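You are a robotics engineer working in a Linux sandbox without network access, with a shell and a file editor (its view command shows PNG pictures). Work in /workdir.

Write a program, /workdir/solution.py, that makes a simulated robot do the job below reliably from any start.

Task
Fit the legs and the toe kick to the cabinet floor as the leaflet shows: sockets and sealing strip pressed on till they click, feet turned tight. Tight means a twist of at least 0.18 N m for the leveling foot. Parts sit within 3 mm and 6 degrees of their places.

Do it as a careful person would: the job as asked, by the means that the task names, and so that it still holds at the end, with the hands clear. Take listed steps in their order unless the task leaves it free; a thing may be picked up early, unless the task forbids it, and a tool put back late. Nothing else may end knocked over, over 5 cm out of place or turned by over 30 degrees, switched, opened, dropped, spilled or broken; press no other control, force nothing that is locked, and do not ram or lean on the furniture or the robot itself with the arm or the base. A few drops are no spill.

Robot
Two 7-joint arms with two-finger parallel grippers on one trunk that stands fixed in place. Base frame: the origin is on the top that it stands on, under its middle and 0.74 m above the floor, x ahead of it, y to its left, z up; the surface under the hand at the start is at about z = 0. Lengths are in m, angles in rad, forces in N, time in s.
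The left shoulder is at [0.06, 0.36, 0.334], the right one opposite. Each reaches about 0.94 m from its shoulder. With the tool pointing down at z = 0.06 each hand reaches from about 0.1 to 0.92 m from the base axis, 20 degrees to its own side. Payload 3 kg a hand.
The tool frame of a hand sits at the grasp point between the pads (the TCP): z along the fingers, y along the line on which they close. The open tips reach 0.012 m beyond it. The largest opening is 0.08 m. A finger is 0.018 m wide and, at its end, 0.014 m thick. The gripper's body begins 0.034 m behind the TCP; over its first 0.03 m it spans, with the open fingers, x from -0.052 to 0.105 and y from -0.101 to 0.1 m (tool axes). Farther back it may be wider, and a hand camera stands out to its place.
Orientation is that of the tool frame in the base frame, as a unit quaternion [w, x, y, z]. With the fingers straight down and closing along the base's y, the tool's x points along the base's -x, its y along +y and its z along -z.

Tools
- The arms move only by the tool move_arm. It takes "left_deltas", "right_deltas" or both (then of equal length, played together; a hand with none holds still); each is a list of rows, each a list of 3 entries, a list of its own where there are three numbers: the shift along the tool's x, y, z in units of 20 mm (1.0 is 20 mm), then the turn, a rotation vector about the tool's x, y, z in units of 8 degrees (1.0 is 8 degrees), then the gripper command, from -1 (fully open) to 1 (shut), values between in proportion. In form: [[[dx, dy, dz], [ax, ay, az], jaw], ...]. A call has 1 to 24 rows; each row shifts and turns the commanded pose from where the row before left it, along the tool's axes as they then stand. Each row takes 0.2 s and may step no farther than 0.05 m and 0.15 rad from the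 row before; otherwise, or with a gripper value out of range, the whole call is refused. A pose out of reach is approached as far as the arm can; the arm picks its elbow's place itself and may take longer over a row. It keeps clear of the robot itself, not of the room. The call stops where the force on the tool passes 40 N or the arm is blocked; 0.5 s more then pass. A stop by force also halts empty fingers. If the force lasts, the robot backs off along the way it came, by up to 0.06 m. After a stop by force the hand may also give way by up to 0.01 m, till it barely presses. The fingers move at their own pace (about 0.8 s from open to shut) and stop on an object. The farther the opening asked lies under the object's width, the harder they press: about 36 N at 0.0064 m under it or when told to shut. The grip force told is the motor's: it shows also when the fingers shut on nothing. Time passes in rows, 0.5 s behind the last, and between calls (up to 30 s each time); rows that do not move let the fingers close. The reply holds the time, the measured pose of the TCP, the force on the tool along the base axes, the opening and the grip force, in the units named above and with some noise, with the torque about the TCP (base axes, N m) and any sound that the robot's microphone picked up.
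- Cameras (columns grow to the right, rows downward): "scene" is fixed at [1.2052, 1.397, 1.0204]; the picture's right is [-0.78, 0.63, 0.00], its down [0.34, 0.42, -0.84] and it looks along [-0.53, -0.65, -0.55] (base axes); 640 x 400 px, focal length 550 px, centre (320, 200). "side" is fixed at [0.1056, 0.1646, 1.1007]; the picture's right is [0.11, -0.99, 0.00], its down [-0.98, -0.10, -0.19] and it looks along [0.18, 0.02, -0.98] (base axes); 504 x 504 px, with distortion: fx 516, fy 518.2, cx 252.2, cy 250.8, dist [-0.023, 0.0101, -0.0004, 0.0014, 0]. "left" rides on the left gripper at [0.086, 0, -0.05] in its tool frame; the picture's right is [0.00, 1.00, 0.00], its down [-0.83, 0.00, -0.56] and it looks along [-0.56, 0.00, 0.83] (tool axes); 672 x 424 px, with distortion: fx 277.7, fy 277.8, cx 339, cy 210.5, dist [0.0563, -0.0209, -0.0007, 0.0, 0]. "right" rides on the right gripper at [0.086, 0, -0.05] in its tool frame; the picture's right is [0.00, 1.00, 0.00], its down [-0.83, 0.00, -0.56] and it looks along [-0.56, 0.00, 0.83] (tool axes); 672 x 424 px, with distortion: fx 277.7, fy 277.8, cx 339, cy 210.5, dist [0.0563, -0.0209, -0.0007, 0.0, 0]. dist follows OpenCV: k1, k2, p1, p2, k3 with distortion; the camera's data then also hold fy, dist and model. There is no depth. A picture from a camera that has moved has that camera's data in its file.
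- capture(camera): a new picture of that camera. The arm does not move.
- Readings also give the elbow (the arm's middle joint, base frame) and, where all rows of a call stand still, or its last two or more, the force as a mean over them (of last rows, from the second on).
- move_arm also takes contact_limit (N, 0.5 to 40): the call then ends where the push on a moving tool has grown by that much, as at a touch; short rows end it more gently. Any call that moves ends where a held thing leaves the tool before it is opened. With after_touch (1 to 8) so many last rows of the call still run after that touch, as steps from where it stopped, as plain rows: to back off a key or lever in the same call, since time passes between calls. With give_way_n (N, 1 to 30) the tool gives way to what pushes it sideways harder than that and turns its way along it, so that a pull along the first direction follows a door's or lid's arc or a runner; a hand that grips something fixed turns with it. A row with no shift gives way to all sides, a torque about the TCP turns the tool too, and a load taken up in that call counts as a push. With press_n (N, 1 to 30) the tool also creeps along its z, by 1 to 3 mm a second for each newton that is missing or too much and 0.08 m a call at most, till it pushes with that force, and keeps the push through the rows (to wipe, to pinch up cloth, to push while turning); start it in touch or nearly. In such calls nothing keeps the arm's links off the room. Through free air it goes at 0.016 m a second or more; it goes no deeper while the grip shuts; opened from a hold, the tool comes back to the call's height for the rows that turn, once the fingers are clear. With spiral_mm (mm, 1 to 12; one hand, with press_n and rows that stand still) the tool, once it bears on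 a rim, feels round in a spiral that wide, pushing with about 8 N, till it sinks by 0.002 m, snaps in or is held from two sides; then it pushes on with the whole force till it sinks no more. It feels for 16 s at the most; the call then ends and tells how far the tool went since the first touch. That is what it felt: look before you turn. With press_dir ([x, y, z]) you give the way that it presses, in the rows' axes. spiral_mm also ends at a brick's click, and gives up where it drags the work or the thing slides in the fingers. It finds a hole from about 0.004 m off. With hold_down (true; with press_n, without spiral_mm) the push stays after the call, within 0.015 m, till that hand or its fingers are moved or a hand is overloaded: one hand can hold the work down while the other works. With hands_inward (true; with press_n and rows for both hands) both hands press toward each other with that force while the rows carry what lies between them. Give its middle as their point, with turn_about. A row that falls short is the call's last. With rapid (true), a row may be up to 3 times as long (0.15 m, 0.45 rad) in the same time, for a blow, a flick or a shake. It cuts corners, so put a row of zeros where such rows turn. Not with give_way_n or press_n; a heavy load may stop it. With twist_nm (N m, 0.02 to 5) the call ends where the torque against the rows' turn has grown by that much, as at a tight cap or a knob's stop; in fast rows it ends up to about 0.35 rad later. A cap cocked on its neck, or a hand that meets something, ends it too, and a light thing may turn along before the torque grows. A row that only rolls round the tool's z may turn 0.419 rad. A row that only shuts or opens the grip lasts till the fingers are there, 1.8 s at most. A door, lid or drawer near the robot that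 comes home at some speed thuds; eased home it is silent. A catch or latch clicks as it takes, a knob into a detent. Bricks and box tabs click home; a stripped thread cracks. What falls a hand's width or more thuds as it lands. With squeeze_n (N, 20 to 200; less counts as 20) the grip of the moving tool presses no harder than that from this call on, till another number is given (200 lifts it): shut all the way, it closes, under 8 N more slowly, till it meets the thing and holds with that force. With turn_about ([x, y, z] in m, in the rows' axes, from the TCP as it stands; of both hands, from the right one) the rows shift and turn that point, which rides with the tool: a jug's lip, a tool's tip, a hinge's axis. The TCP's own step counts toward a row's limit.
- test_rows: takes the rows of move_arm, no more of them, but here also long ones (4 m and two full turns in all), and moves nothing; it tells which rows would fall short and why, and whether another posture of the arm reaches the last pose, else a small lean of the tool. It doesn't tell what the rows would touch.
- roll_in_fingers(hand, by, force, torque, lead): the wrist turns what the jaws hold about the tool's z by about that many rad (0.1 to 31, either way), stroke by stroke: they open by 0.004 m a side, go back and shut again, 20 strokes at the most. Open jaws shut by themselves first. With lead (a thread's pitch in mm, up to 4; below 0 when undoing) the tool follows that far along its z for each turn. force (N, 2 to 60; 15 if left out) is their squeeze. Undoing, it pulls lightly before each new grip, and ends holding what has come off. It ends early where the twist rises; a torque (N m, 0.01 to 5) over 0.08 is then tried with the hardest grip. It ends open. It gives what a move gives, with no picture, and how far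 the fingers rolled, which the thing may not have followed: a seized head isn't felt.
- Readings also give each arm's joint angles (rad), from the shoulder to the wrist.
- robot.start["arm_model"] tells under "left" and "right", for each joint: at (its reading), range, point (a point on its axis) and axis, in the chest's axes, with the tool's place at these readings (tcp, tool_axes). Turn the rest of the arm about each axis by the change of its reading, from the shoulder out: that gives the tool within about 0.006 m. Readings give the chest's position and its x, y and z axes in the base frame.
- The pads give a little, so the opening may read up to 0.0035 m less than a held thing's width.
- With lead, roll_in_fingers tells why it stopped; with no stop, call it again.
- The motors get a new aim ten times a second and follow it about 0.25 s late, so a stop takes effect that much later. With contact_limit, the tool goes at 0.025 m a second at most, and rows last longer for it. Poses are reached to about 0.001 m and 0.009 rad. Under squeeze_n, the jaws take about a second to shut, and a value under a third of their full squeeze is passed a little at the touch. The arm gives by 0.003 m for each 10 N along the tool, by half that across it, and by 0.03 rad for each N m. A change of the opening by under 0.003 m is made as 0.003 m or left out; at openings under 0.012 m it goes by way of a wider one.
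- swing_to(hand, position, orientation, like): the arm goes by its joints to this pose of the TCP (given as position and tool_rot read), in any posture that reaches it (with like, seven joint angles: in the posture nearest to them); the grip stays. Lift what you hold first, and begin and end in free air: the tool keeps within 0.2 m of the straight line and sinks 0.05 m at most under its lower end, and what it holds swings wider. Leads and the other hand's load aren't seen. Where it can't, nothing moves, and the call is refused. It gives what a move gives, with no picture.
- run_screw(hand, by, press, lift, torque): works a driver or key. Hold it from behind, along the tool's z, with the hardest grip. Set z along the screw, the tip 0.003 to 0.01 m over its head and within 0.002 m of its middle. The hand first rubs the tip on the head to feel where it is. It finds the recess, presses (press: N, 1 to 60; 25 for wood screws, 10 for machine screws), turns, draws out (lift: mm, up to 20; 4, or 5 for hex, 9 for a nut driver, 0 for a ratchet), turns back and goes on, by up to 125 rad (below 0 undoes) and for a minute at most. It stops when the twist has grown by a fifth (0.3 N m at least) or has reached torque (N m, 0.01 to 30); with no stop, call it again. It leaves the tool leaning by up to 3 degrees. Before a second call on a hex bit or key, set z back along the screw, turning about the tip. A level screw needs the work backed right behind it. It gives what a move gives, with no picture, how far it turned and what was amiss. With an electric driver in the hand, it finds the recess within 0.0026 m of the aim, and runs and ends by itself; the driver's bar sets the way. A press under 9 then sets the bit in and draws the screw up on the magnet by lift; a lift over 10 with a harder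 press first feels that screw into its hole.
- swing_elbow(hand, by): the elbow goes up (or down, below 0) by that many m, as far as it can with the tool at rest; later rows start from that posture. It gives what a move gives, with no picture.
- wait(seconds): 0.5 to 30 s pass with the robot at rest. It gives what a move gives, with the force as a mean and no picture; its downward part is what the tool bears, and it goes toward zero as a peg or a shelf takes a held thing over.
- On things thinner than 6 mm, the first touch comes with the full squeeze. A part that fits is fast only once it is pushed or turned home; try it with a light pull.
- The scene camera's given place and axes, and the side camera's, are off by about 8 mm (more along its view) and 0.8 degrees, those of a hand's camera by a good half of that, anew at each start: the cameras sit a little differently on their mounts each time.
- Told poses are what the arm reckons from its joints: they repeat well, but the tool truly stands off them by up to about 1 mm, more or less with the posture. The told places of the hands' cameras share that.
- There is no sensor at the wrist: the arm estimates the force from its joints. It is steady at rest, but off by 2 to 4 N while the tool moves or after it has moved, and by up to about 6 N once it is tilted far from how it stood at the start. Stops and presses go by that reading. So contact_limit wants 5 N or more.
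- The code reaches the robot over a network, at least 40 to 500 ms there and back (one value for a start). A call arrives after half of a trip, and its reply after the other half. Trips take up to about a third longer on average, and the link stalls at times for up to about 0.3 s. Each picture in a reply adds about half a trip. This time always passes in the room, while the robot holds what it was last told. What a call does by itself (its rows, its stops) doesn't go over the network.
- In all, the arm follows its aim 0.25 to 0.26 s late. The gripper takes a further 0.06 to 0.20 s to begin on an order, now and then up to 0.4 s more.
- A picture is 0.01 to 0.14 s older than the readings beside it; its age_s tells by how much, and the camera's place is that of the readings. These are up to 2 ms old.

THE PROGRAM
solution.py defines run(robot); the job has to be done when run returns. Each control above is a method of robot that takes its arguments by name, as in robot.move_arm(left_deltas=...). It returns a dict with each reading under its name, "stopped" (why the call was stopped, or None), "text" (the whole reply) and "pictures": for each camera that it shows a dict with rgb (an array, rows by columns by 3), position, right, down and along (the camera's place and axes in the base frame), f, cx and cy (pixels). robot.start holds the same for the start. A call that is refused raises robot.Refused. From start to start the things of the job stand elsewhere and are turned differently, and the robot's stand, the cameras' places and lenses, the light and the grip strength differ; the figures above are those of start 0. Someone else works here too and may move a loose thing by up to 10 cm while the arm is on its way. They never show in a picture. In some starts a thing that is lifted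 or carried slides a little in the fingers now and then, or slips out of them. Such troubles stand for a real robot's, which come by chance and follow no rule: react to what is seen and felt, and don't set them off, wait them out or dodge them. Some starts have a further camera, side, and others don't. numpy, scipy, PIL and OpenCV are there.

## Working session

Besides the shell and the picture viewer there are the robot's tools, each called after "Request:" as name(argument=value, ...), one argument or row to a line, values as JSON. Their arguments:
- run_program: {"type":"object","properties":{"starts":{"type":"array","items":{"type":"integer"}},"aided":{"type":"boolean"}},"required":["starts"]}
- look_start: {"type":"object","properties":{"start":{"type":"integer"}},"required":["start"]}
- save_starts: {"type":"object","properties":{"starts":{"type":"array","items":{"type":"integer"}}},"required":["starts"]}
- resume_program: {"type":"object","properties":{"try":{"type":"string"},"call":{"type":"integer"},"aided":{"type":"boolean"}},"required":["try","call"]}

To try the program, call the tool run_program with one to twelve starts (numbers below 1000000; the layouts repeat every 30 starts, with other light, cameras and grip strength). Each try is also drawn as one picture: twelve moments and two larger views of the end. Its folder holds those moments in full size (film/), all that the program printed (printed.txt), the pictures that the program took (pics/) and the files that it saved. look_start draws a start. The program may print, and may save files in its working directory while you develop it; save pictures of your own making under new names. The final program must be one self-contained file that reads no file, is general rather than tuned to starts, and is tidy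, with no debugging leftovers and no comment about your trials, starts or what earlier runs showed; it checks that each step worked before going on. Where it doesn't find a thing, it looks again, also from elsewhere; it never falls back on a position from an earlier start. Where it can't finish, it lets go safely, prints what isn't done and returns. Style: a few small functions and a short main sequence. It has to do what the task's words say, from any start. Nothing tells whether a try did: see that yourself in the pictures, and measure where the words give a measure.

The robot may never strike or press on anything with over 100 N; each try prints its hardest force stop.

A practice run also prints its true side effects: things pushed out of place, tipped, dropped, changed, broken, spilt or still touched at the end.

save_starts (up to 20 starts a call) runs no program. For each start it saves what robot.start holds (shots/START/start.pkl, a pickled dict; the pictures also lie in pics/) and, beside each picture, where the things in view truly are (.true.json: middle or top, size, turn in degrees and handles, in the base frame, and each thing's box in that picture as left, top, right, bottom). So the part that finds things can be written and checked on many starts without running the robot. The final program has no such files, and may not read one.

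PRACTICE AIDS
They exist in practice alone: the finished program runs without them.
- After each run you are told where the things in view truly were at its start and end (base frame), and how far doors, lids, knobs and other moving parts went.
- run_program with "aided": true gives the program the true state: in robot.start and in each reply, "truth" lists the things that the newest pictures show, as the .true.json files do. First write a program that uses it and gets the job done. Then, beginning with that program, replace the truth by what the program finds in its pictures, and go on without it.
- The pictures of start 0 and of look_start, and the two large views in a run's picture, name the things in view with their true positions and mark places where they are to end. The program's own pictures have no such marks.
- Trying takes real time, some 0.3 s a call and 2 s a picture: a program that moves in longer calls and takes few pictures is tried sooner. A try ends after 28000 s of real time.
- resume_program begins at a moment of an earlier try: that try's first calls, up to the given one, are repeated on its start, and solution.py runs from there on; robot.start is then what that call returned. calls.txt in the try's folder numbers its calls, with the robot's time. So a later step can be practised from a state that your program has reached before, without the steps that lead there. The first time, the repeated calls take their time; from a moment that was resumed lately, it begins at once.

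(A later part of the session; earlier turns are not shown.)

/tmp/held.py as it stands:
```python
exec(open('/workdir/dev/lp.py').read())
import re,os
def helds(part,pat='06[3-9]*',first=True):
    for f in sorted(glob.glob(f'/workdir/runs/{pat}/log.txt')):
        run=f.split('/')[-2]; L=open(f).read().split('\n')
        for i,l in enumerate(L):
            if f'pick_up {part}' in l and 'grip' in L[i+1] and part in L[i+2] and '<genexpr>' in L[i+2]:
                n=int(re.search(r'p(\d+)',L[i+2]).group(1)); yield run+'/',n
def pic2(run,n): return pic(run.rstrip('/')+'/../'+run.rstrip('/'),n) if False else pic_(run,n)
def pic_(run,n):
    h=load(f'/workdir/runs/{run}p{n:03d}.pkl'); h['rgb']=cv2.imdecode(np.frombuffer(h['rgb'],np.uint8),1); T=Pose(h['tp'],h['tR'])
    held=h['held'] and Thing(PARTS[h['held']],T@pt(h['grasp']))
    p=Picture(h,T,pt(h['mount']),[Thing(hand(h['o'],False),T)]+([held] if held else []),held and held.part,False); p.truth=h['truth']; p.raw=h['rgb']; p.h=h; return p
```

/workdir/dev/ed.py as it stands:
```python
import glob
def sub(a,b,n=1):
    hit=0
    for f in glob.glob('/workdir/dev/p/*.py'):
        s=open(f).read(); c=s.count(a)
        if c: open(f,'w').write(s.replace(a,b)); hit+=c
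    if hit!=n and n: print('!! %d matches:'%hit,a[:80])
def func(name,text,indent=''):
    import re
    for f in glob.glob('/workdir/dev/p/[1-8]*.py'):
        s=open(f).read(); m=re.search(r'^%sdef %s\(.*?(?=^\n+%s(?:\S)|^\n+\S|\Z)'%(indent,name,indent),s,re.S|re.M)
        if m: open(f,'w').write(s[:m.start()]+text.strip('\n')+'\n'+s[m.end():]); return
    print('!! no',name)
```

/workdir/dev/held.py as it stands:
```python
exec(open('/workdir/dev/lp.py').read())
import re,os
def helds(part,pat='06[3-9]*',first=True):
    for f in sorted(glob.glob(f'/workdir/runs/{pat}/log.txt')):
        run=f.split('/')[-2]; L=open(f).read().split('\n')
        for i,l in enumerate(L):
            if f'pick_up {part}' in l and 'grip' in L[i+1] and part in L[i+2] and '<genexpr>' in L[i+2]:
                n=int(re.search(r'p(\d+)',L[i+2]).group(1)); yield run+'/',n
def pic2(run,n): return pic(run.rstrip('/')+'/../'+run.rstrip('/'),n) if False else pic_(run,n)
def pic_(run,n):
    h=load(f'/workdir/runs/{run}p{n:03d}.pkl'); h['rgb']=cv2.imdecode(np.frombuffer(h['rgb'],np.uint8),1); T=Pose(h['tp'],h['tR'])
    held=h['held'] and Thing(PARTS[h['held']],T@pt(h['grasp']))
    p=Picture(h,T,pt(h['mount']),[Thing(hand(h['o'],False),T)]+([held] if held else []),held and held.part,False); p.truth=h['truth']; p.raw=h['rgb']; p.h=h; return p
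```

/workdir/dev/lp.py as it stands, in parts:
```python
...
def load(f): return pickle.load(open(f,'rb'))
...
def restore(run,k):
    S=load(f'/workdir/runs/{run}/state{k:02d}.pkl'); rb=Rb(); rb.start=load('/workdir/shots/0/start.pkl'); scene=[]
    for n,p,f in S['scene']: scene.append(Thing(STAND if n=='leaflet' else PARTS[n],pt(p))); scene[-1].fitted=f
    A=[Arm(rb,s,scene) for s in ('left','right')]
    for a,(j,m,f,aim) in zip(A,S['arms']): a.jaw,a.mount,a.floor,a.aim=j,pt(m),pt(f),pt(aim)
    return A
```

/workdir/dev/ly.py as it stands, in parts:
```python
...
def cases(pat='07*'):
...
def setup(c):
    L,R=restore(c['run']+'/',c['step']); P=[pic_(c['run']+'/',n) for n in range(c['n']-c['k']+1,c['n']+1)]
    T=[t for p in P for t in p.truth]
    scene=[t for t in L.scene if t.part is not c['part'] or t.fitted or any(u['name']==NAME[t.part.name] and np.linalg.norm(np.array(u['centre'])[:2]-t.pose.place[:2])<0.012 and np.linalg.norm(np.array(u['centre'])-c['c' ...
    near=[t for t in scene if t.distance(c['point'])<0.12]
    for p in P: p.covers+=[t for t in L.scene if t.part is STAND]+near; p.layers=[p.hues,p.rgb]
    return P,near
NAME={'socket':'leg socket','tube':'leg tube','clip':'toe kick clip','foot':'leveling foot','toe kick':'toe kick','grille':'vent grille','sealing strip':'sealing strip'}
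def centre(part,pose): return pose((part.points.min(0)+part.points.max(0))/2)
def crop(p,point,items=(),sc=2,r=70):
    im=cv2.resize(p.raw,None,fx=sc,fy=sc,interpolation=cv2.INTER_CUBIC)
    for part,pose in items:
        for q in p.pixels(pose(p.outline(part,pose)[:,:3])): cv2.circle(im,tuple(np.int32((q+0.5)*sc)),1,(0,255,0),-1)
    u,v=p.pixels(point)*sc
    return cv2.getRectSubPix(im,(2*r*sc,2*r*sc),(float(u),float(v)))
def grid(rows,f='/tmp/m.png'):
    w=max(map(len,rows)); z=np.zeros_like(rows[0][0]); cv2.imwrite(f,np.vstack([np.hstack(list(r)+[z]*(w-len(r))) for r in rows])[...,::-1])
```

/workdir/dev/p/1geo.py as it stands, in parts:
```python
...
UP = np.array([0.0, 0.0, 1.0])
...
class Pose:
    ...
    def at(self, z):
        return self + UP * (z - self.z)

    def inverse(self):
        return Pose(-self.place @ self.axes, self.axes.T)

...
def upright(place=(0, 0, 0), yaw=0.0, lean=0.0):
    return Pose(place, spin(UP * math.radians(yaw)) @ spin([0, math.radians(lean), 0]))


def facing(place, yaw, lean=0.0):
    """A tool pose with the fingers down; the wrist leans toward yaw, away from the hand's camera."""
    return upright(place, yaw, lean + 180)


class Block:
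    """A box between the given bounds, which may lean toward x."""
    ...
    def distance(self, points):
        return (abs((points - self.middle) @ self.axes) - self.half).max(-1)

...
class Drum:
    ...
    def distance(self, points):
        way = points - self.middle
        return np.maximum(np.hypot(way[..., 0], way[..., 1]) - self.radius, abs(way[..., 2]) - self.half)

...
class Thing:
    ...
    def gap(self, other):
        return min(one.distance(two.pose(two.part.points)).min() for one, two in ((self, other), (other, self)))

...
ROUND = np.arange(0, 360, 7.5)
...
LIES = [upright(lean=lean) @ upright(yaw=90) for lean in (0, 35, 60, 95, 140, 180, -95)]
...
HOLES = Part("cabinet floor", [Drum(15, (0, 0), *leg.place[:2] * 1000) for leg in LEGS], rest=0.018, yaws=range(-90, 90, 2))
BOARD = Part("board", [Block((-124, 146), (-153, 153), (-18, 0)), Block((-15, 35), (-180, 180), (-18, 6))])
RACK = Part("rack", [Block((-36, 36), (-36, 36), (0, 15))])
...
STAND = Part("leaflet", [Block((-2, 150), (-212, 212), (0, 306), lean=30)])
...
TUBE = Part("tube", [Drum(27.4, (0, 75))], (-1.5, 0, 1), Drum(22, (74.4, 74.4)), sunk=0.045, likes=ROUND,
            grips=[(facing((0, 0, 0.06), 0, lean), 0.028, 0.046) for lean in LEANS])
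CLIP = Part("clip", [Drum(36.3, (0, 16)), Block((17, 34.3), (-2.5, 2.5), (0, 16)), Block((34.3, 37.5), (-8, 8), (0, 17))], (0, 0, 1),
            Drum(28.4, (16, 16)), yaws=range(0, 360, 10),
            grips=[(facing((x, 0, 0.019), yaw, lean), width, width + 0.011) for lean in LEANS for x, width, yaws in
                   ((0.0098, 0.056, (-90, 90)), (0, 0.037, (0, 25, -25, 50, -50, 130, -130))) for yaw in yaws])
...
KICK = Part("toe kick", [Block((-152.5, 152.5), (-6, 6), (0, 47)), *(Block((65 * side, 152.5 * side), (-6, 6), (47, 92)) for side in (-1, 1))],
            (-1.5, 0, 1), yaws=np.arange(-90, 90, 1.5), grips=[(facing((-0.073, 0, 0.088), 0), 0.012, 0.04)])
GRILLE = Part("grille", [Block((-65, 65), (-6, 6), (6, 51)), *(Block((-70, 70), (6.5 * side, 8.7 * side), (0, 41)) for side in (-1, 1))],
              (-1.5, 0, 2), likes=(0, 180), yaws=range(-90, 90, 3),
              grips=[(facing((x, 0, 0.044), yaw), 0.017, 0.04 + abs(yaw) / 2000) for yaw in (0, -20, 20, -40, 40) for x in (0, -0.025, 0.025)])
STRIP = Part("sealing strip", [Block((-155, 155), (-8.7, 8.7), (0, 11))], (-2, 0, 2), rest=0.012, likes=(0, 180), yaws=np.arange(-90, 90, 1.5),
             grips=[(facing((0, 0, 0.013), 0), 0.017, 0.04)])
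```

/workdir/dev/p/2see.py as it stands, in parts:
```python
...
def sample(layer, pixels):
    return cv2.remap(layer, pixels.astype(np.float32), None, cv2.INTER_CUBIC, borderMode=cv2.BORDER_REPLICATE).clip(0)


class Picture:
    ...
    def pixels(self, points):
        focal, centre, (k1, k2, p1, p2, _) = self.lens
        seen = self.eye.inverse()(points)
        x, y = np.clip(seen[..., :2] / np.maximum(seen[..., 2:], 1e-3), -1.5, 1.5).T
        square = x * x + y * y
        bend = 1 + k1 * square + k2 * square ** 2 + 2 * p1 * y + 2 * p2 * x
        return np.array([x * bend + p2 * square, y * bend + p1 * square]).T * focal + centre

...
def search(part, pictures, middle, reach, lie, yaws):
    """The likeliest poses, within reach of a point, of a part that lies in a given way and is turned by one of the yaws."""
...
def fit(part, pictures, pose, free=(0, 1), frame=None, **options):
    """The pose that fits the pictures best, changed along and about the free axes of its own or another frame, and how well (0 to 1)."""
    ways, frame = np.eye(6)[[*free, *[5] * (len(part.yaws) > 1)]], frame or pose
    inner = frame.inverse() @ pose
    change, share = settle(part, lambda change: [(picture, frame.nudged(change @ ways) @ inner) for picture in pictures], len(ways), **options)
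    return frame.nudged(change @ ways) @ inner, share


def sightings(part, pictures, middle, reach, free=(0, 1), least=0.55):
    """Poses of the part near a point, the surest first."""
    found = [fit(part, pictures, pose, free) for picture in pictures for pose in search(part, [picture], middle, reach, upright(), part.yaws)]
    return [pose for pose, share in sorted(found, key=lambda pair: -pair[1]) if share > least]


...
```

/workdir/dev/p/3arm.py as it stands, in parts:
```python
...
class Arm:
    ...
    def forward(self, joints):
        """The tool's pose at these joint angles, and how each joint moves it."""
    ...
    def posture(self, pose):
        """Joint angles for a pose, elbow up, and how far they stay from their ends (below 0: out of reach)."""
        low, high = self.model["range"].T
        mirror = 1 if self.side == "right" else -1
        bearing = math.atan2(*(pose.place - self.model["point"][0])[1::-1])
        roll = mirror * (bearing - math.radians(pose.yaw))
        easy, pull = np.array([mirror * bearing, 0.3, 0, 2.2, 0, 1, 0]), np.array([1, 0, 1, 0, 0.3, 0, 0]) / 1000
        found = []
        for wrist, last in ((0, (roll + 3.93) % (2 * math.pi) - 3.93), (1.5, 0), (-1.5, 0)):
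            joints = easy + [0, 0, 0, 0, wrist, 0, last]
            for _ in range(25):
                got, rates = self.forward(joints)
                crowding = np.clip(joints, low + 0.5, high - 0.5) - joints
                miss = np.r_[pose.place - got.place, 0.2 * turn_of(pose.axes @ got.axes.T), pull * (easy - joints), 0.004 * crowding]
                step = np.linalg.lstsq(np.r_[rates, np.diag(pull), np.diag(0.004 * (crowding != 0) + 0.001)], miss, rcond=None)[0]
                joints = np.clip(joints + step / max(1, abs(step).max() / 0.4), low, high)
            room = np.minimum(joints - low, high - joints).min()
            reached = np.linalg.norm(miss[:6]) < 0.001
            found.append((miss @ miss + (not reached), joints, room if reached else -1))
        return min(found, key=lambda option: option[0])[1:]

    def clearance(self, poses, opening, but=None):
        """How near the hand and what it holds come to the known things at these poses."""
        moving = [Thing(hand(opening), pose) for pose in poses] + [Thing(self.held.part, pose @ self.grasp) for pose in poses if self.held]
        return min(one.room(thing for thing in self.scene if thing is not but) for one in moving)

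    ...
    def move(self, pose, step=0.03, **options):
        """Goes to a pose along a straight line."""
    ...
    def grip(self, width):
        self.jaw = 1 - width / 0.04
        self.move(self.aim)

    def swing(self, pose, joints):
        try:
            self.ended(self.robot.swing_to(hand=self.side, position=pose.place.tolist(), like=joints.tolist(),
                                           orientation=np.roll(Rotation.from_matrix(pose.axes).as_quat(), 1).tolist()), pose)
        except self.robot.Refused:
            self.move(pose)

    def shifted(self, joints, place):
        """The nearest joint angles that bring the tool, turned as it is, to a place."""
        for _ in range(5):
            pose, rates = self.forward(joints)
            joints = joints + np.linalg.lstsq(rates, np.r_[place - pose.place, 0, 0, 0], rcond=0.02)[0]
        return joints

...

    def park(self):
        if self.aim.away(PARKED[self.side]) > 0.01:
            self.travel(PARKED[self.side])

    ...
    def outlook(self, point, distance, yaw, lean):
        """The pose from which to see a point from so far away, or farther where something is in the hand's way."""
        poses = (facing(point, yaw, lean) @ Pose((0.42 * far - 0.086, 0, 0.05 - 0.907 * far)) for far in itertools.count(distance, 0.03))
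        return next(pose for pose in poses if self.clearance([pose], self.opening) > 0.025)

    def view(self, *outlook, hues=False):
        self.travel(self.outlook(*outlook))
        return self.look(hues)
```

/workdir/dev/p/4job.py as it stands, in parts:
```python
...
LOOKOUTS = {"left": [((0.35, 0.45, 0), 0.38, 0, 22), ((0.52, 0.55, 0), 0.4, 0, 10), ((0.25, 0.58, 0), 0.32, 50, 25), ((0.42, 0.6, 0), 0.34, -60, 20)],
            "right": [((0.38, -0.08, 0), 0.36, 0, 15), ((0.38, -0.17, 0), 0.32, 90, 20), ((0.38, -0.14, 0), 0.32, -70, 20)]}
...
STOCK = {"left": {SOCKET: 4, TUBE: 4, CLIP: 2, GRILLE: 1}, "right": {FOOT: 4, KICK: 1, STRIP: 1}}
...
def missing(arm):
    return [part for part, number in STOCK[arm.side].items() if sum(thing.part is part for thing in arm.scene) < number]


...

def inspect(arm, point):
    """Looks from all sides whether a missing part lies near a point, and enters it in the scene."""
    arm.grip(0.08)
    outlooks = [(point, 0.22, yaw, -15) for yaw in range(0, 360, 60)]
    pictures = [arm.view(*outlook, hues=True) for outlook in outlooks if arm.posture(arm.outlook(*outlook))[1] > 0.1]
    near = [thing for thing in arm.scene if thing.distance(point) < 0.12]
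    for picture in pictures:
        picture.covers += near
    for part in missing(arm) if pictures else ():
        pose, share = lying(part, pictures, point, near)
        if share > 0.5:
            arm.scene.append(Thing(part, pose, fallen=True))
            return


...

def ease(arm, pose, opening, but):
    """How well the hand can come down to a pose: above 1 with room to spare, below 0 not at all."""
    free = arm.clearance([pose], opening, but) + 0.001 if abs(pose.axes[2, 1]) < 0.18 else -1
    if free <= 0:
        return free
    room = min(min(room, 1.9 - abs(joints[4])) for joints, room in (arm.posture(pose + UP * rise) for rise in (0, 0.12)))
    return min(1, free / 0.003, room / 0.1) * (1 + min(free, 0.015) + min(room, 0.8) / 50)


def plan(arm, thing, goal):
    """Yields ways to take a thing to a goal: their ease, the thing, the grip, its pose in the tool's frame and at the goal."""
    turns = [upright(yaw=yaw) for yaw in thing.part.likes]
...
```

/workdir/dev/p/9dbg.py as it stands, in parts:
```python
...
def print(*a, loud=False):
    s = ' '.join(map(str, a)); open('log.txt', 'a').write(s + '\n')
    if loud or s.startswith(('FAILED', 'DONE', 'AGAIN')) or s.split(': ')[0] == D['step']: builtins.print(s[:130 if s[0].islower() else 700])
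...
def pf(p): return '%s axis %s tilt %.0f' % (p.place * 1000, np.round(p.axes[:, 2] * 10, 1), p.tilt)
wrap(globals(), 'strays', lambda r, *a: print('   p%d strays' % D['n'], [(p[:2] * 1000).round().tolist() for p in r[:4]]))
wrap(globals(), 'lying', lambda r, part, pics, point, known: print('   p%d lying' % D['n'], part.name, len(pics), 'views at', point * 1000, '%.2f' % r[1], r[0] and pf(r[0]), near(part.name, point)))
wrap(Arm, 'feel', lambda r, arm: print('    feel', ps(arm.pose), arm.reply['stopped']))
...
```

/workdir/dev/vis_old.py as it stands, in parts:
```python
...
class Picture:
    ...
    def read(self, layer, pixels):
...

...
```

View /tmp/m.png

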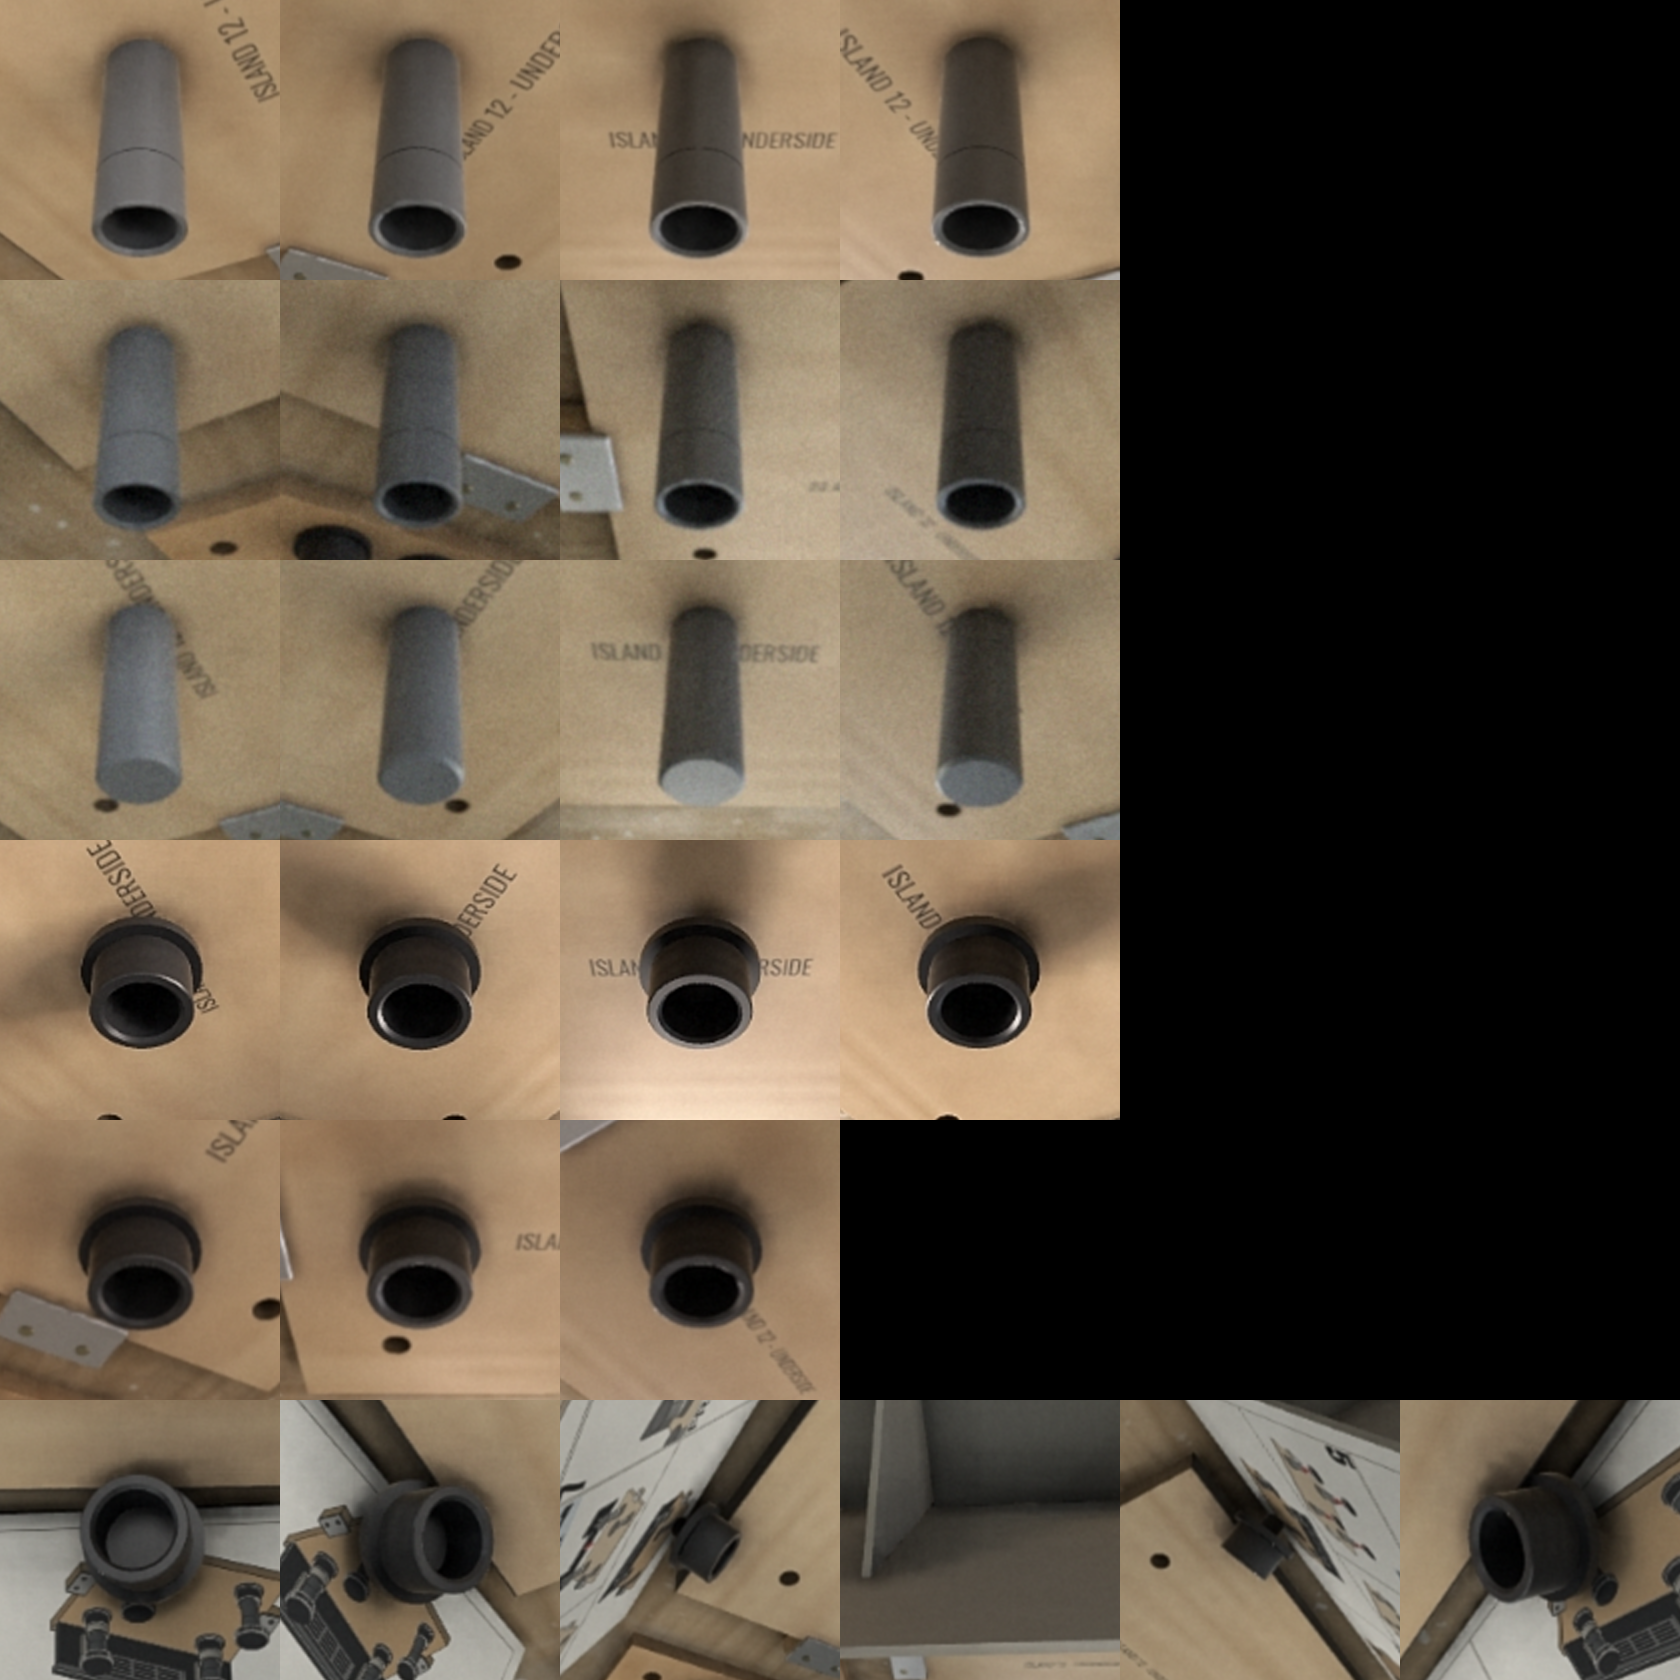

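```bash
cd /workdir/dev; python3 - <<'E'
from ed import *
sub("Block((-15, 35), (-180, 180), (-18, 6))])","*(Block((-30, 35), (135 * side, 180 * side), (-18, 8)) for side in (-1, 1))])")
s=open('p/3arm.py').read()
a=s.index("    def shifted("); b=s.index("    def park(")
s=s[:a]+'''    def raised(self, z):
        """The joint angles after a move straight up to this height."""
        joints = self.joints
        for _ in range(5):
            pose, rates = self.forward(joints)
            joints = joints + np.linalg.lstsq(rates, [0, 0, z - pose.z, 0, 0, 0], rcond=0.02)[0]
        return joints

    def travel(self, pose):
        """Goes up, over all known things and down to a pose; a load is carried low."""
        for height in np.arange(0.08 if self.held else 0.16 if self.scene else 0.34, 0.35, 0.02):
            start, end = (one.at(max(one.z, height)) for one in (self.aim, pose))
            first, last = self.raised(start.z), self.posture(end)[0]
            if self.clearance([self.forward(joints)[0] for joints in np.linspace(first, last, 16)], self.opening) > 0.025:
                break
        if start.z > self.aim.z:
            self.move(start)
        if abs(last - first)[0] > 1.8:
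            self.swing(self.forward((first + last) / 2)[0], (first + last) / 2)
        self.swing(end, last)
        if end.z > pose.z:
            self.move(pose)

'''+s[b:]
open('p/3arm.py','w').write(s)
sub("reached = np.linalg.norm(miss[:6]) < 0.001\n","reached = np.linalg.norm(miss[:6]) < 0.001 and abs(joints[4]) < 2\n")
func('ease','''
def ease(arm, pose, opening, but):
    """How well the hand can come down to a pose: above 1 with room to spare, the more so the less the arm is twisted; below 0 not at all."""
    free = arm.clearance([pose], opening, but) + 0.001 if abs(pose.axes[2, 1]) < 0.18 else -1
    if free <= 0:
        return free
    postures = [arm.posture(pose + UP * rise) for rise in (0, 0.12)]
    room = min(min(room, 1.9 - abs(joints[4])) for joints, room in postures)
    twist = max(abs(joints[2]) + abs(joints[4]) for joints, _ in postures)
    return min(1, free / 0.003, room / 0.1) * (1 + min(free, 0.015) + min(room, 0.8) / 50 + 0.02 / (1 + twist))
''')
func('lying','''
def mouth_first(tube, pictures):
    """The tube's pose with its z toward the open end, which looks darker than the wall."""
    def closed(pose):
        shades = [sample(picture.rgb, picture.pixels(pose([[(0, 0, 0.075), (0, 0, 0.03)]]))).mean(2)[0]
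                  for picture in pictures if pose.inverse()(picture.eye.place)[2] > 0.12]
        return np.median([end / wall for end, wall in shades] or [0.7])
    return min((tube, tube @ upright(UP * 0.075, lean=180)), key=closed)


def lying(part, pictures, point, known):
    """A part as it has fallen near a point among known things, and how well it fits."""
    found = [fit(part, pictures, pose, range(5)) for lie in LIES for top in (0, 0.017)
             for pose in search(part, pictures, point * (1, 1, 0) + UP * (top - lie(part.points)[:, 2].min()), 0.04, lie, ROUND)[:2]]
    pose, share = max(found, key=lambda pair: pair[1] * (Thing(part, pair[0]).room(known) > -0.004))
    return Thing(part, mouth_first(pose, pictures) if part is TUBE else pose, fallen=True), share
''')
func('inspect','''
def inspect(arm, point):
    """Looks from all sides whether a missing part lies near a point, and enters it in the scene."""
    arm.grip(0.08)
    outlooks = [(point, 0.22, yaw, -15) for yaw in range(0, 360, 60)]
    pictures = [arm.view(*outlook, hues=True) for outlook in outlooks if arm.posture(arm.outlook(*outlook))[1] > 0.1]
    near = [thing for thing in arm.scene if thing.distance(point) < 0.12]
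    for picture in pictures:
        picture.covers += near
    found = [lying(part, pictures, point, near) for part in missing(arm) if pictures]
    arm.scene += [thing for thing, share in sorted(found, key=lambda pair: -pair[1])[:1] if share > 0.38]
''')
sub("r[0] and pf(r[0])","pf(r[0].pose)")
E
cat > /tmp/l2.py <<'E'
exec(open('/workdir/dev/ly.py').read())
from multiprocessing import Pool
def go(c):
    P,near=setup(c); t=time.time(); th,sh=lying(c['part'],P,c['point'],near); return th.pose,sh,time.time()-t
C=list(cases())
with Pool(2) as pool: Rr=pool.map(go,C)
rows=[]
for c,(pose,sh,t) in zip(C,Rr):
    print(c['run'],c['n'],c['part'].name,c['k'],'there' if c['there'] else '-----','%.2f'%sh,'tilt %.0f/%d'%(pose.tilt,c['tilt']),'err %.1f'%(1000*np.linalg.norm(centre(c['part'],pose)-c['c'])),'%.0fs'%t)
    if c['part'] is TUBE and 45<c['tilt']<135: rows.append([crop(p,c['c'],[(TUBE,pose)]) for p in setup(c)[0]])
grid(rows)
E
OMP_NUM_THREADS=1 python3 /tmp/l2.py
```

```text
070_start1 41 socket 6 there 0.75 tilt 102/102 err 1.1 9s
070_start1 44 socket 2 there 0.96 tilt 1/0 err 1.0 2s
070_start1 56 socket 4 there 0.95 tilt 1/0 err 1.0 5s
070_start10 43 tube 6 there 0.81 tilt 91/90 err 0.8 9s
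070_start10 55 tube 4 there 0.99 tilt 180/0 err 1.2 5s
070_start10 69 tube 6 there 0.64 tilt 104/106 err 1.1 7s
070_start13 41 tube 4 there 0.94 tilt 180/0 err 1.0 4s
070_start13 46 tube 4 there 0.74 tilt 90/90 err 0.9 5s
070_start13 51 tube 4 there 0.95 tilt 180/180 err 1.9 5s
070_start13 62 tube 4 there 0.90 tilt 180/180 err 2.0 5s
070_start13 74 tube 4 there 0.55 tilt 100/90 err 6.1 8s
070_start14 42 tube 5 there 0.77 tilt 1/0 err 1.1 7s
070_start14 54 tube 4 there 0.88 tilt 180/0 err 1.8 6s
070_start14 59 tube 4 there 0.88 tilt 90/90 err 0.8 5s
070_start14 62 tube 2 there 0.96 tilt 180/0 err 1.3 2s
070_start14 67 tube 4 there 0.59 tilt 94/90 err 2.0 5s
070_start16 54 socket 6 ----- 0.37 tilt 61/0 err 175.7 7s
070_start16 54 clip 6 there 0.86 tilt 172/173 err 3.7 9s
070_start16 59 socket 4 ----- 0.40 tilt 94/0 err 115.9 5s
070_start16 59 clip 4 there 0.57 tilt 91/90 err 3.7 6s
070_start18 44 clip 5 there 0.86 tilt 1/0 err 3.2 7s
070_start18 55 clip 3 there 0.92 tilt 0/0 err 3.2 5s
070_start3 39 socket 4 there 0.75 tilt 34/33 err 1.1 5s
070_start3 50 socket 3 there 0.84 tilt 36/33 err 0.9 4s
070_start5 40 socket 5 there 0.78 tilt 34/33 err 0.5 6s
070_start5 54 socket 6 there 0.86 tilt 0/0 err 1.0 9s
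070_start6 41 socket 6 there 0.85 tilt 101/102 err 0.4 8s
070_start6 46 socket 4 there 0.95 tilt 0/0 err 0.7 4s
070_start6 57 socket 4 there 0.94 tilt 0/0 err 0.5 4s
070_start6 69 socket 4 there 0.96 tilt 0/0 err 0.8 5s
070_start6 75 socket 6 ----- 0.23 tilt 102/0 err 386.8 6s
070_start7 40 socket 5 there 0.70 tilt 101/102 err 0.6 7s
070_start7 44 socket 3 there 0.92 tilt 2/0 err 0.5 4s
070_start7 59 socket 3 there 0.80 tilt 34/33 err 0.8 4s
070_start9 41 socket 6 there 0.39 tilt 61/57 err 9.6 7s
070_start9 55 socket 6 there 0.45 tilt 102/57 err 10.9 7s
070_start9 68 socket 4 ----- 0.20 tilt 92/1 err 337.4 4s
```

View /tmp/m.png

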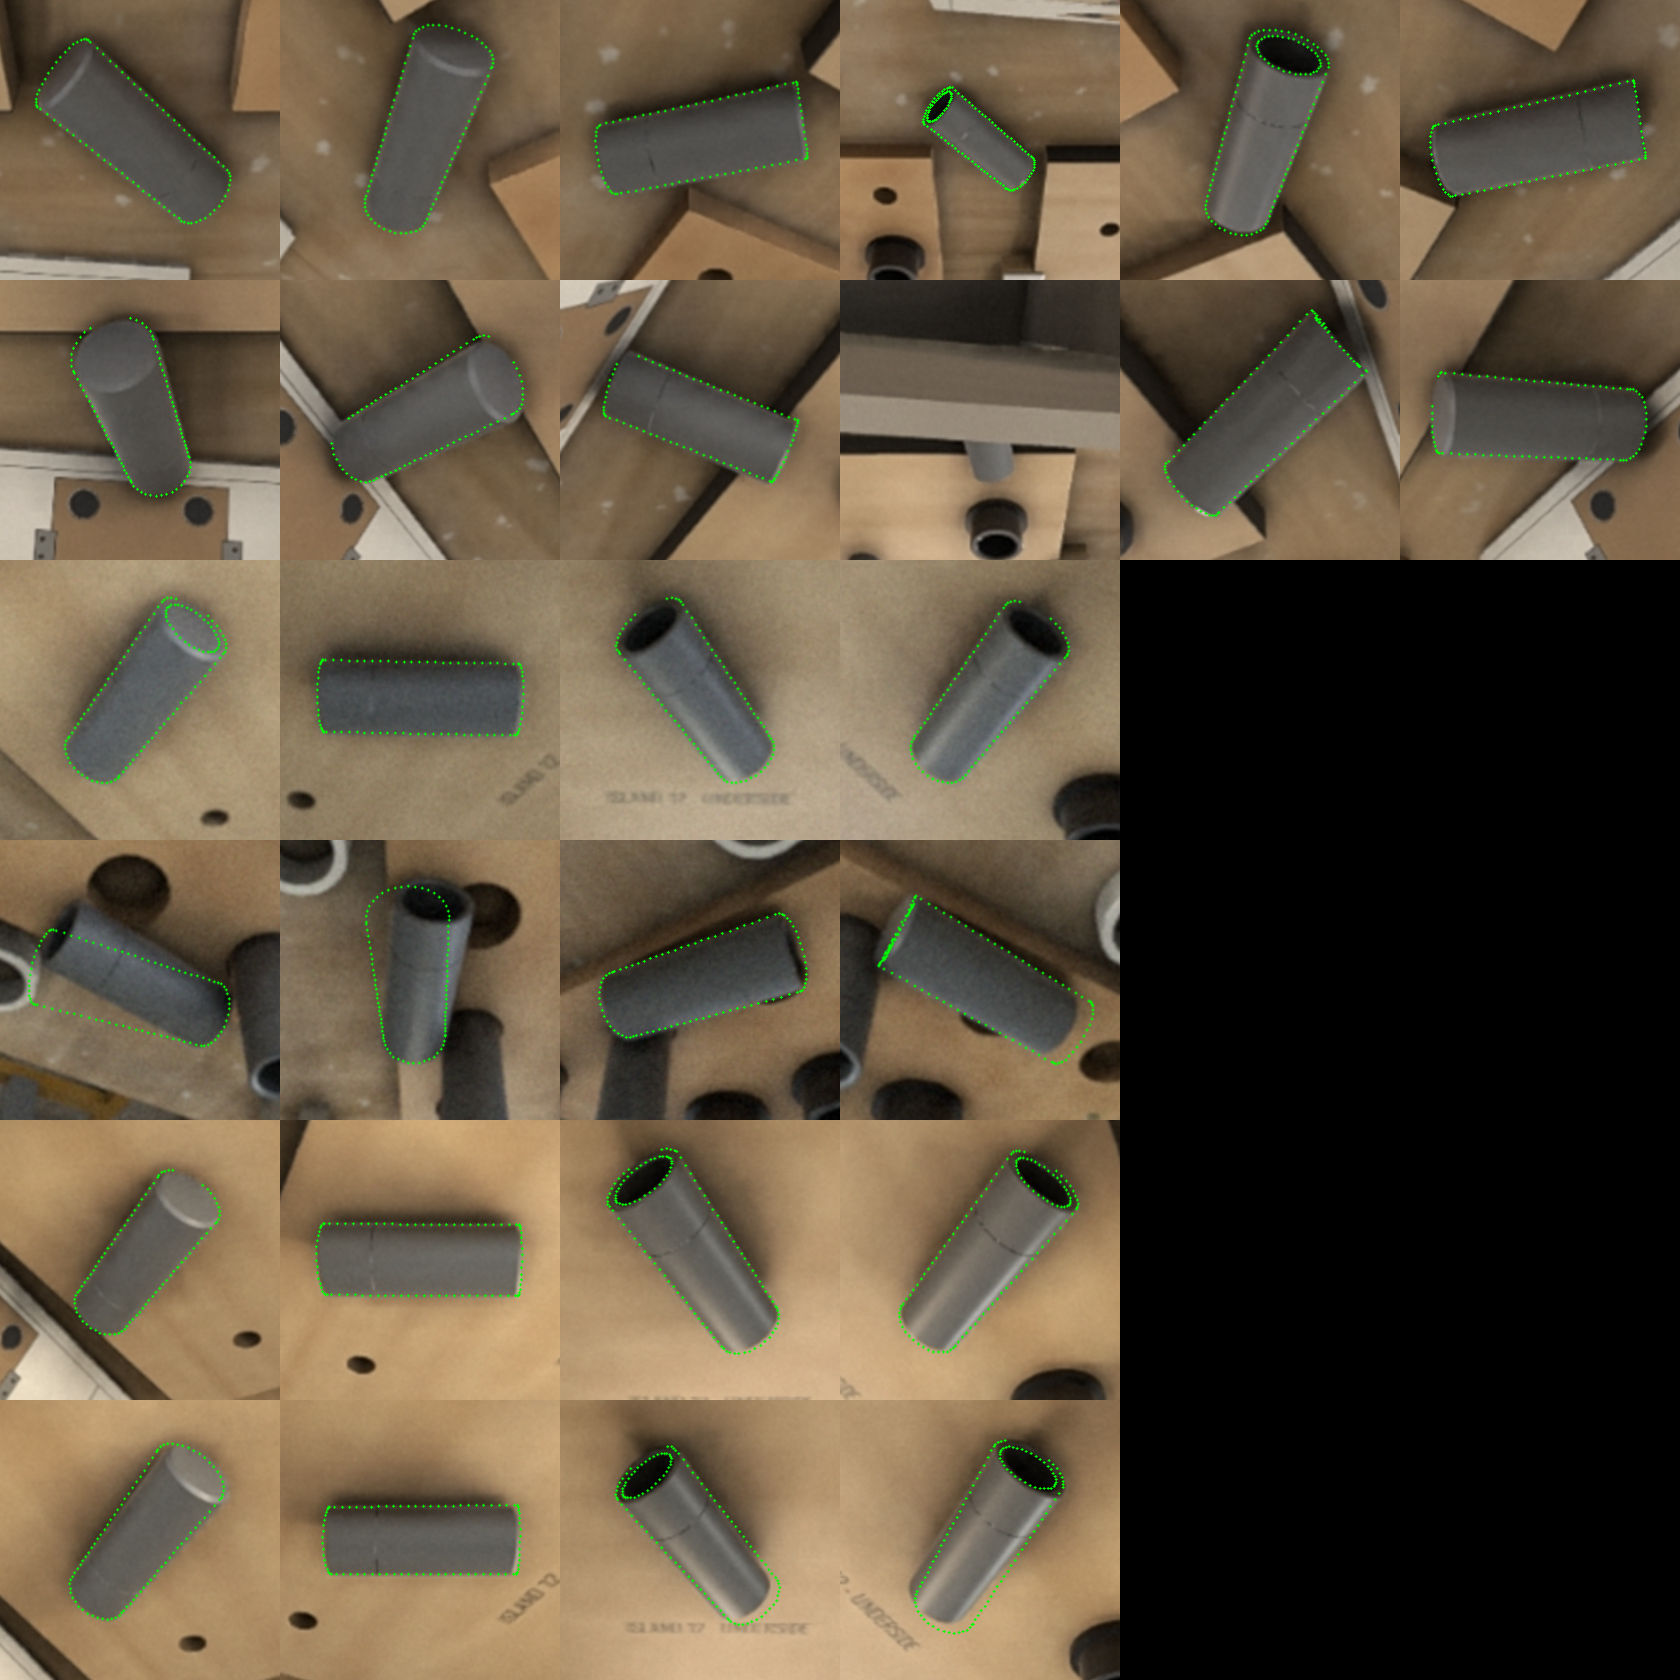

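```bash
cd /workdir/dev; python3 - <<'E'
from ed import *
func('lying','''
def lying(part, pictures, point, known):
    """A part as it has fallen near a point among known things, and how well it fits."""
    def best(found, count):
        return sorted(found, key=lambda pair: -pair[1] * (Thing(part, pair[0]).room(known) > -0.004))[:count]
    rough = best([fit(part, pictures, pose, range(5)) for lie in LIES for top in (0, 0.017)
                  for pose in search(part, pictures, point * (1, 1, 0) + UP * (top - lie(part.points)[:, 2].min()), 0.04, lie, ROUND)[:2]], 5)
    (pose, share), = best(rough + [fit(part, pictures, pose, range(5), reaches=(15, 12, 9, 6, 4, 2.5, 1.5)) for pose, _ in rough], 1)
    return Thing(part, mouth_first(pose, pictures) if part is TUBE else pose, fallen=True), share
''')
E
sed -i 's/^def go(c):/def go(i):\n    c=C[i]/; s/pool.map(go,C)/pool.map(go,range(len(C)))/' /tmp/l2.py; sed -i 's/rows.append(\[crop(p,c\[.c.\],\[(TUBE,pose)\]) for p in setup(c)\[0\]\])/rows.append([crop(p,c["c"],[(c["part"],pose)],1,70) for p in setup(c)[0]])/; s/if c\[.part.\] is TUBE and 45<c\[.tilt.\]<135:/if c["part"] is TUBE and 45<c["tilt"]<135 or sh<0.6 and c["there"]:/' /tmp/l2.py; OMP_NUM_THREADS=1 python3 /tmp/l2.py
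```

```text
070_start1 41 socket 6 there 0.75 tilt 102/102 err 1.1 11s
070_start1 44 socket 2 there 0.96 tilt 1/0 err 1.0 3s
070_start1 56 socket 4 there 0.95 tilt 1/0 err 1.0 6s
070_start10 43 tube 6 there 0.82 tilt 90/90 err 0.8 11s
070_start10 55 tube 4 there 0.99 tilt 0/0 err 1.2 6s
070_start10 69 tube 6 there 0.73 tilt 106/106 err 0.2 9s
070_start13 41 tube 4 there 0.95 tilt 0/0 err 1.0 5s
070_start13 46 tube 4 there 0.74 tilt 90/90 err 0.9 6s
070_start13 51 tube 4 there 0.95 tilt 180/180 err 1.9 6s
070_start13 62 tube 4 there 0.91 tilt 180/180 err 2.0 5s
070_start13 74 tube 4 there 0.63 tilt 89/90 err 1.2 10s
070_start14 42 tube 5 there 0.77 tilt 1/0 err 1.1 9s
070_start14 54 tube 4 there 0.89 tilt 0/0 err 1.8 7s
070_start14 59 tube 4 there 0.88 tilt 90/90 err 0.8 7s
070_start14 62 tube 2 there 0.96 tilt 0/0 err 1.3 3s
070_start14 67 tube 4 there 0.92 tilt 90/90 err 0.6 6s
070_start16 54 socket 6 ----- 0.38 tilt 55/0 err 179.2 9s
070_start16 54 clip 6 there 0.86 tilt 172/173 err 3.7 12s
070_start16 59 socket 4 ----- 0.40 tilt 94/0 err 115.9 6s
070_start16 59 clip 4 there 0.72 tilt 90/90 err 3.2 7s
070_start18 44 clip 5 there 0.87 tilt 1/0 err 3.2 9s
070_start18 55 clip 3 there 0.92 tilt 0/0 err 3.2 5s
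070_start3 39 socket 4 there 0.76 tilt 34/33 err 1.1 6s
070_start3 50 socket 3 there 0.85 tilt 36/33 err 0.8 5s
070_start5 40 socket 5 there 0.80 tilt 34/33 err 0.5 8s
070_start5 54 socket 6 there 0.86 tilt 1/0 err 0.9 10s
070_start6 41 socket 6 there 0.85 tilt 101/102 err 0.4 10s
070_start6 46 socket 4 there 0.95 tilt 0/0 err 0.7 6s
070_start6 57 socket 4 there 0.95 tilt 0/0 err 0.5 6s
070_start6 69 socket 4 there 0.96 tilt 0/0 err 0.8 6s
070_start6 75 socket 6 ----- 0.23 tilt 104/0 err 388.2 9s
070_start7 40 socket 5 there 0.71 tilt 101/102 err 0.6 9s
070_start7 44 socket 3 there 0.93 tilt 2/0 err 0.5 5s
070_start7 59 socket 3 there 0.82 tilt 34/33 err 0.8 5s
070_start9 41 socket 6 there 0.74 tilt 57/57 err 1.3 10s
070_start9 55 socket 6 there 0.45 tilt 102/57 err 10.9 9s
070_start9 68 socket 4 ----- 0.21 tilt 82/1 err 342.0 5s
```

View /tmp/m.png

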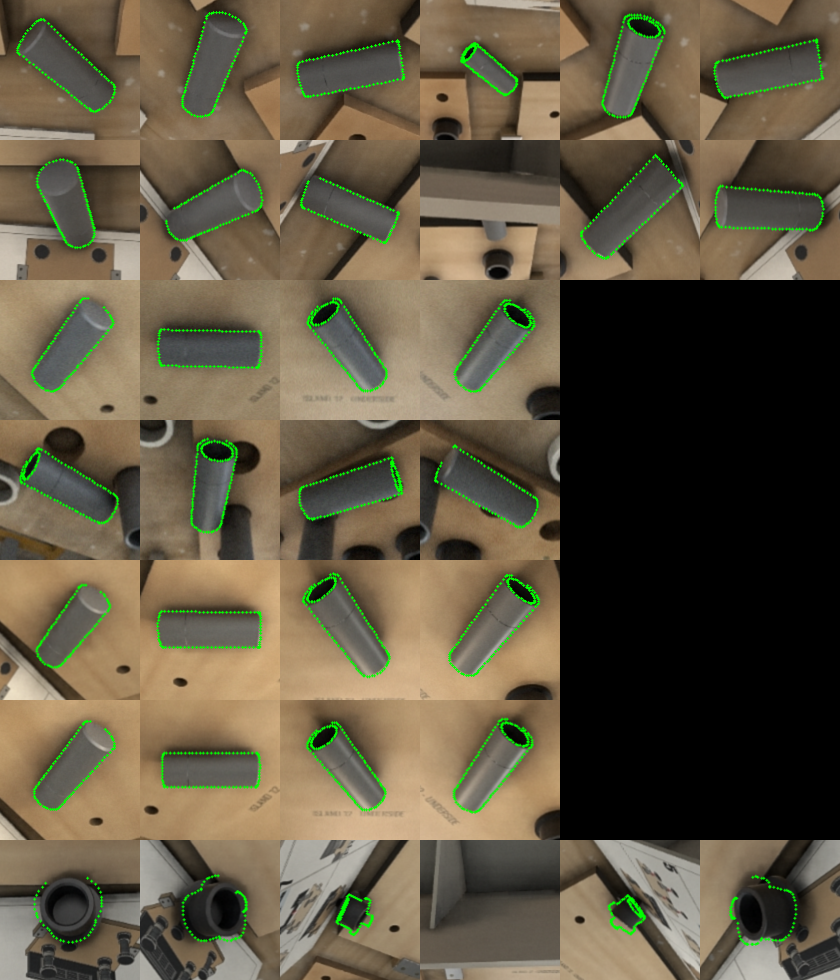

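```bash
cd /workdir/dev; sed -i 's/if share > 0.38\]/if share > 0.5]/' p/4job.py; cat > /tmp/s1.py <<'E'
exec(open('/workdir/dev/ly.py').read())
from multiprocessing import Pool
J=[]
for f in sorted(glob.glob('/workdir/runs/070*/log.txt')):
    run=f.split('/')[-2]; n=len(glob.glob(f'/workdir/runs/{run}/p*.pkl')); H=[load(f'/workdir/runs/{run}/p{i:03d}.pkl') for i in range(1,n+1)]
    for side in ('left','right'):
        pt0,d0,y0,l0=LOOKOUTS[side][0]; k=len(LOOKOUTS[side])
        for i,h in enumerate(H[:n-k+1]):
            if any(np.linalg.norm((facing(pt0,y0+t,l0)@Pose((0.42*d0-0.086,0,0.05-0.907*d0))).place-h['tp'])<0.004 for t in (0,30,-30)): J.append((run,side,i+1,k))
def go(j):
    run,side,n,k=J[j]; P=[pic_(run+'/',i) for i in range(n,n+k)]; L,R=restore(run+'/',2); T=[t for p in P for t in p.truth]; out=[]; got=[]
    for p in P: p.covers+=[t for t in L.scene if t.part is STAND]
    for part in STOCK[side]:
        if part in (KICK,STRIP,GRILLE) and n>30: continue
        c=0
        for pose in sightings(part,P,(0.4,0.5 if side=='left' else -0.1,part.rest),0.3):
            if c<STOCK[side][part] and all(Thing(part,pose).gap(t)>-0.003 for t in got):
                c+=1; got.append(Thing(part,pose))
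                p3,sh3=fit(part,P,pose,(0,1,2)); 
                if part is STRIP: out.append((run,n,part.name,sh3,(p3.z-pose.z)*1000,0,0)); continue
                t=min((t for t in T if t['name']==NAME[part.name]),key=lambda t:np.linalg.norm(centre(part,pose)-t['centre']))
                out.append((run,n,part.name,sh3,(p3.z-pose.z)*1000,np.linalg.norm(centre(part,pose)-t['centre'])*1000,t['tilt']))
    return out
print(len(J))
with Pool(2) as pool: O=sum(pool.map(go,range(len(J))),[])
for name in NAME:
    good=[o for o in O if o[2]==name and o[5]<5 and o[6]<5]; bad=[o for o in O if o[2]==name and not (o[5]<5 and o[6]<5)]
    print(name,len(good),'share pct',np.percentile([o[3] for o in good],[0,2,10,50]),'dz',np.percentile([o[4] for o in good],[0,50,100]))
    for o in bad: print('    bad',o[:2],np.array(o[3:]))
C=[c for c in cases() if c['part'] is CLIP and c['run'].endswith('16')]
grid([[crop(p,c['c'],(),3,45) for p in setup(c)[0]] for c in C])
E
time OMP_NUM_THREADS=1 python3 /tmp/s1.py
```

```text
58
Still running in the background as job /tmp/bash_jobs.1000/0eb61cc11caa (pid 10284).
```

View /tmp/m.png

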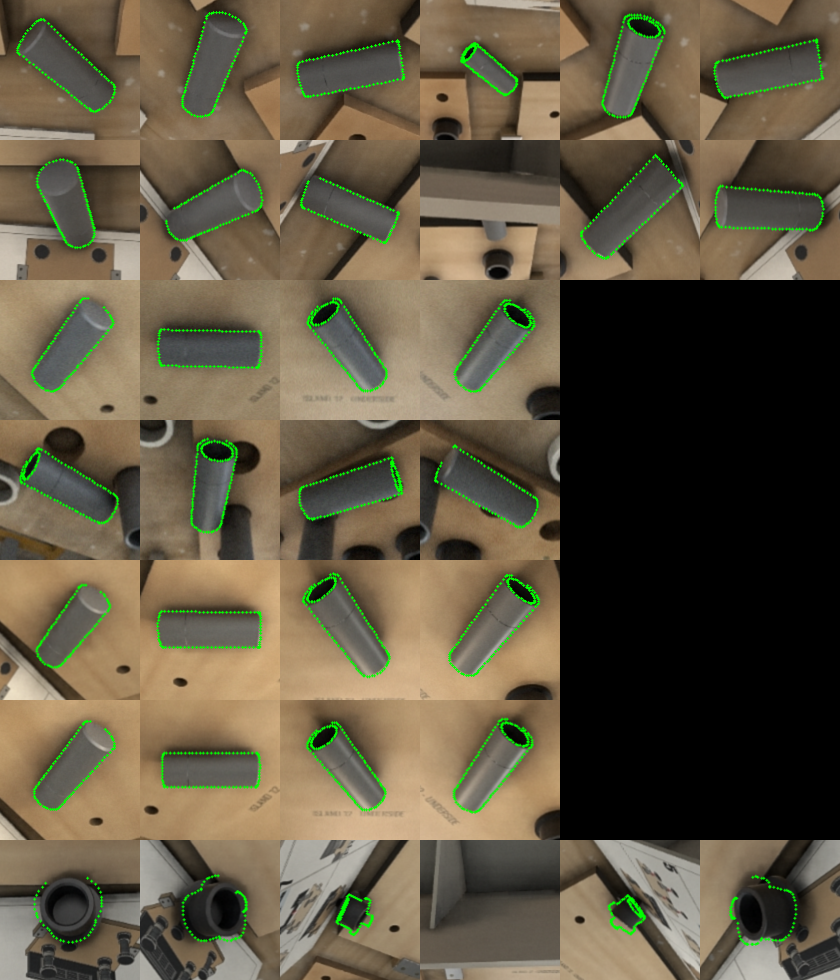

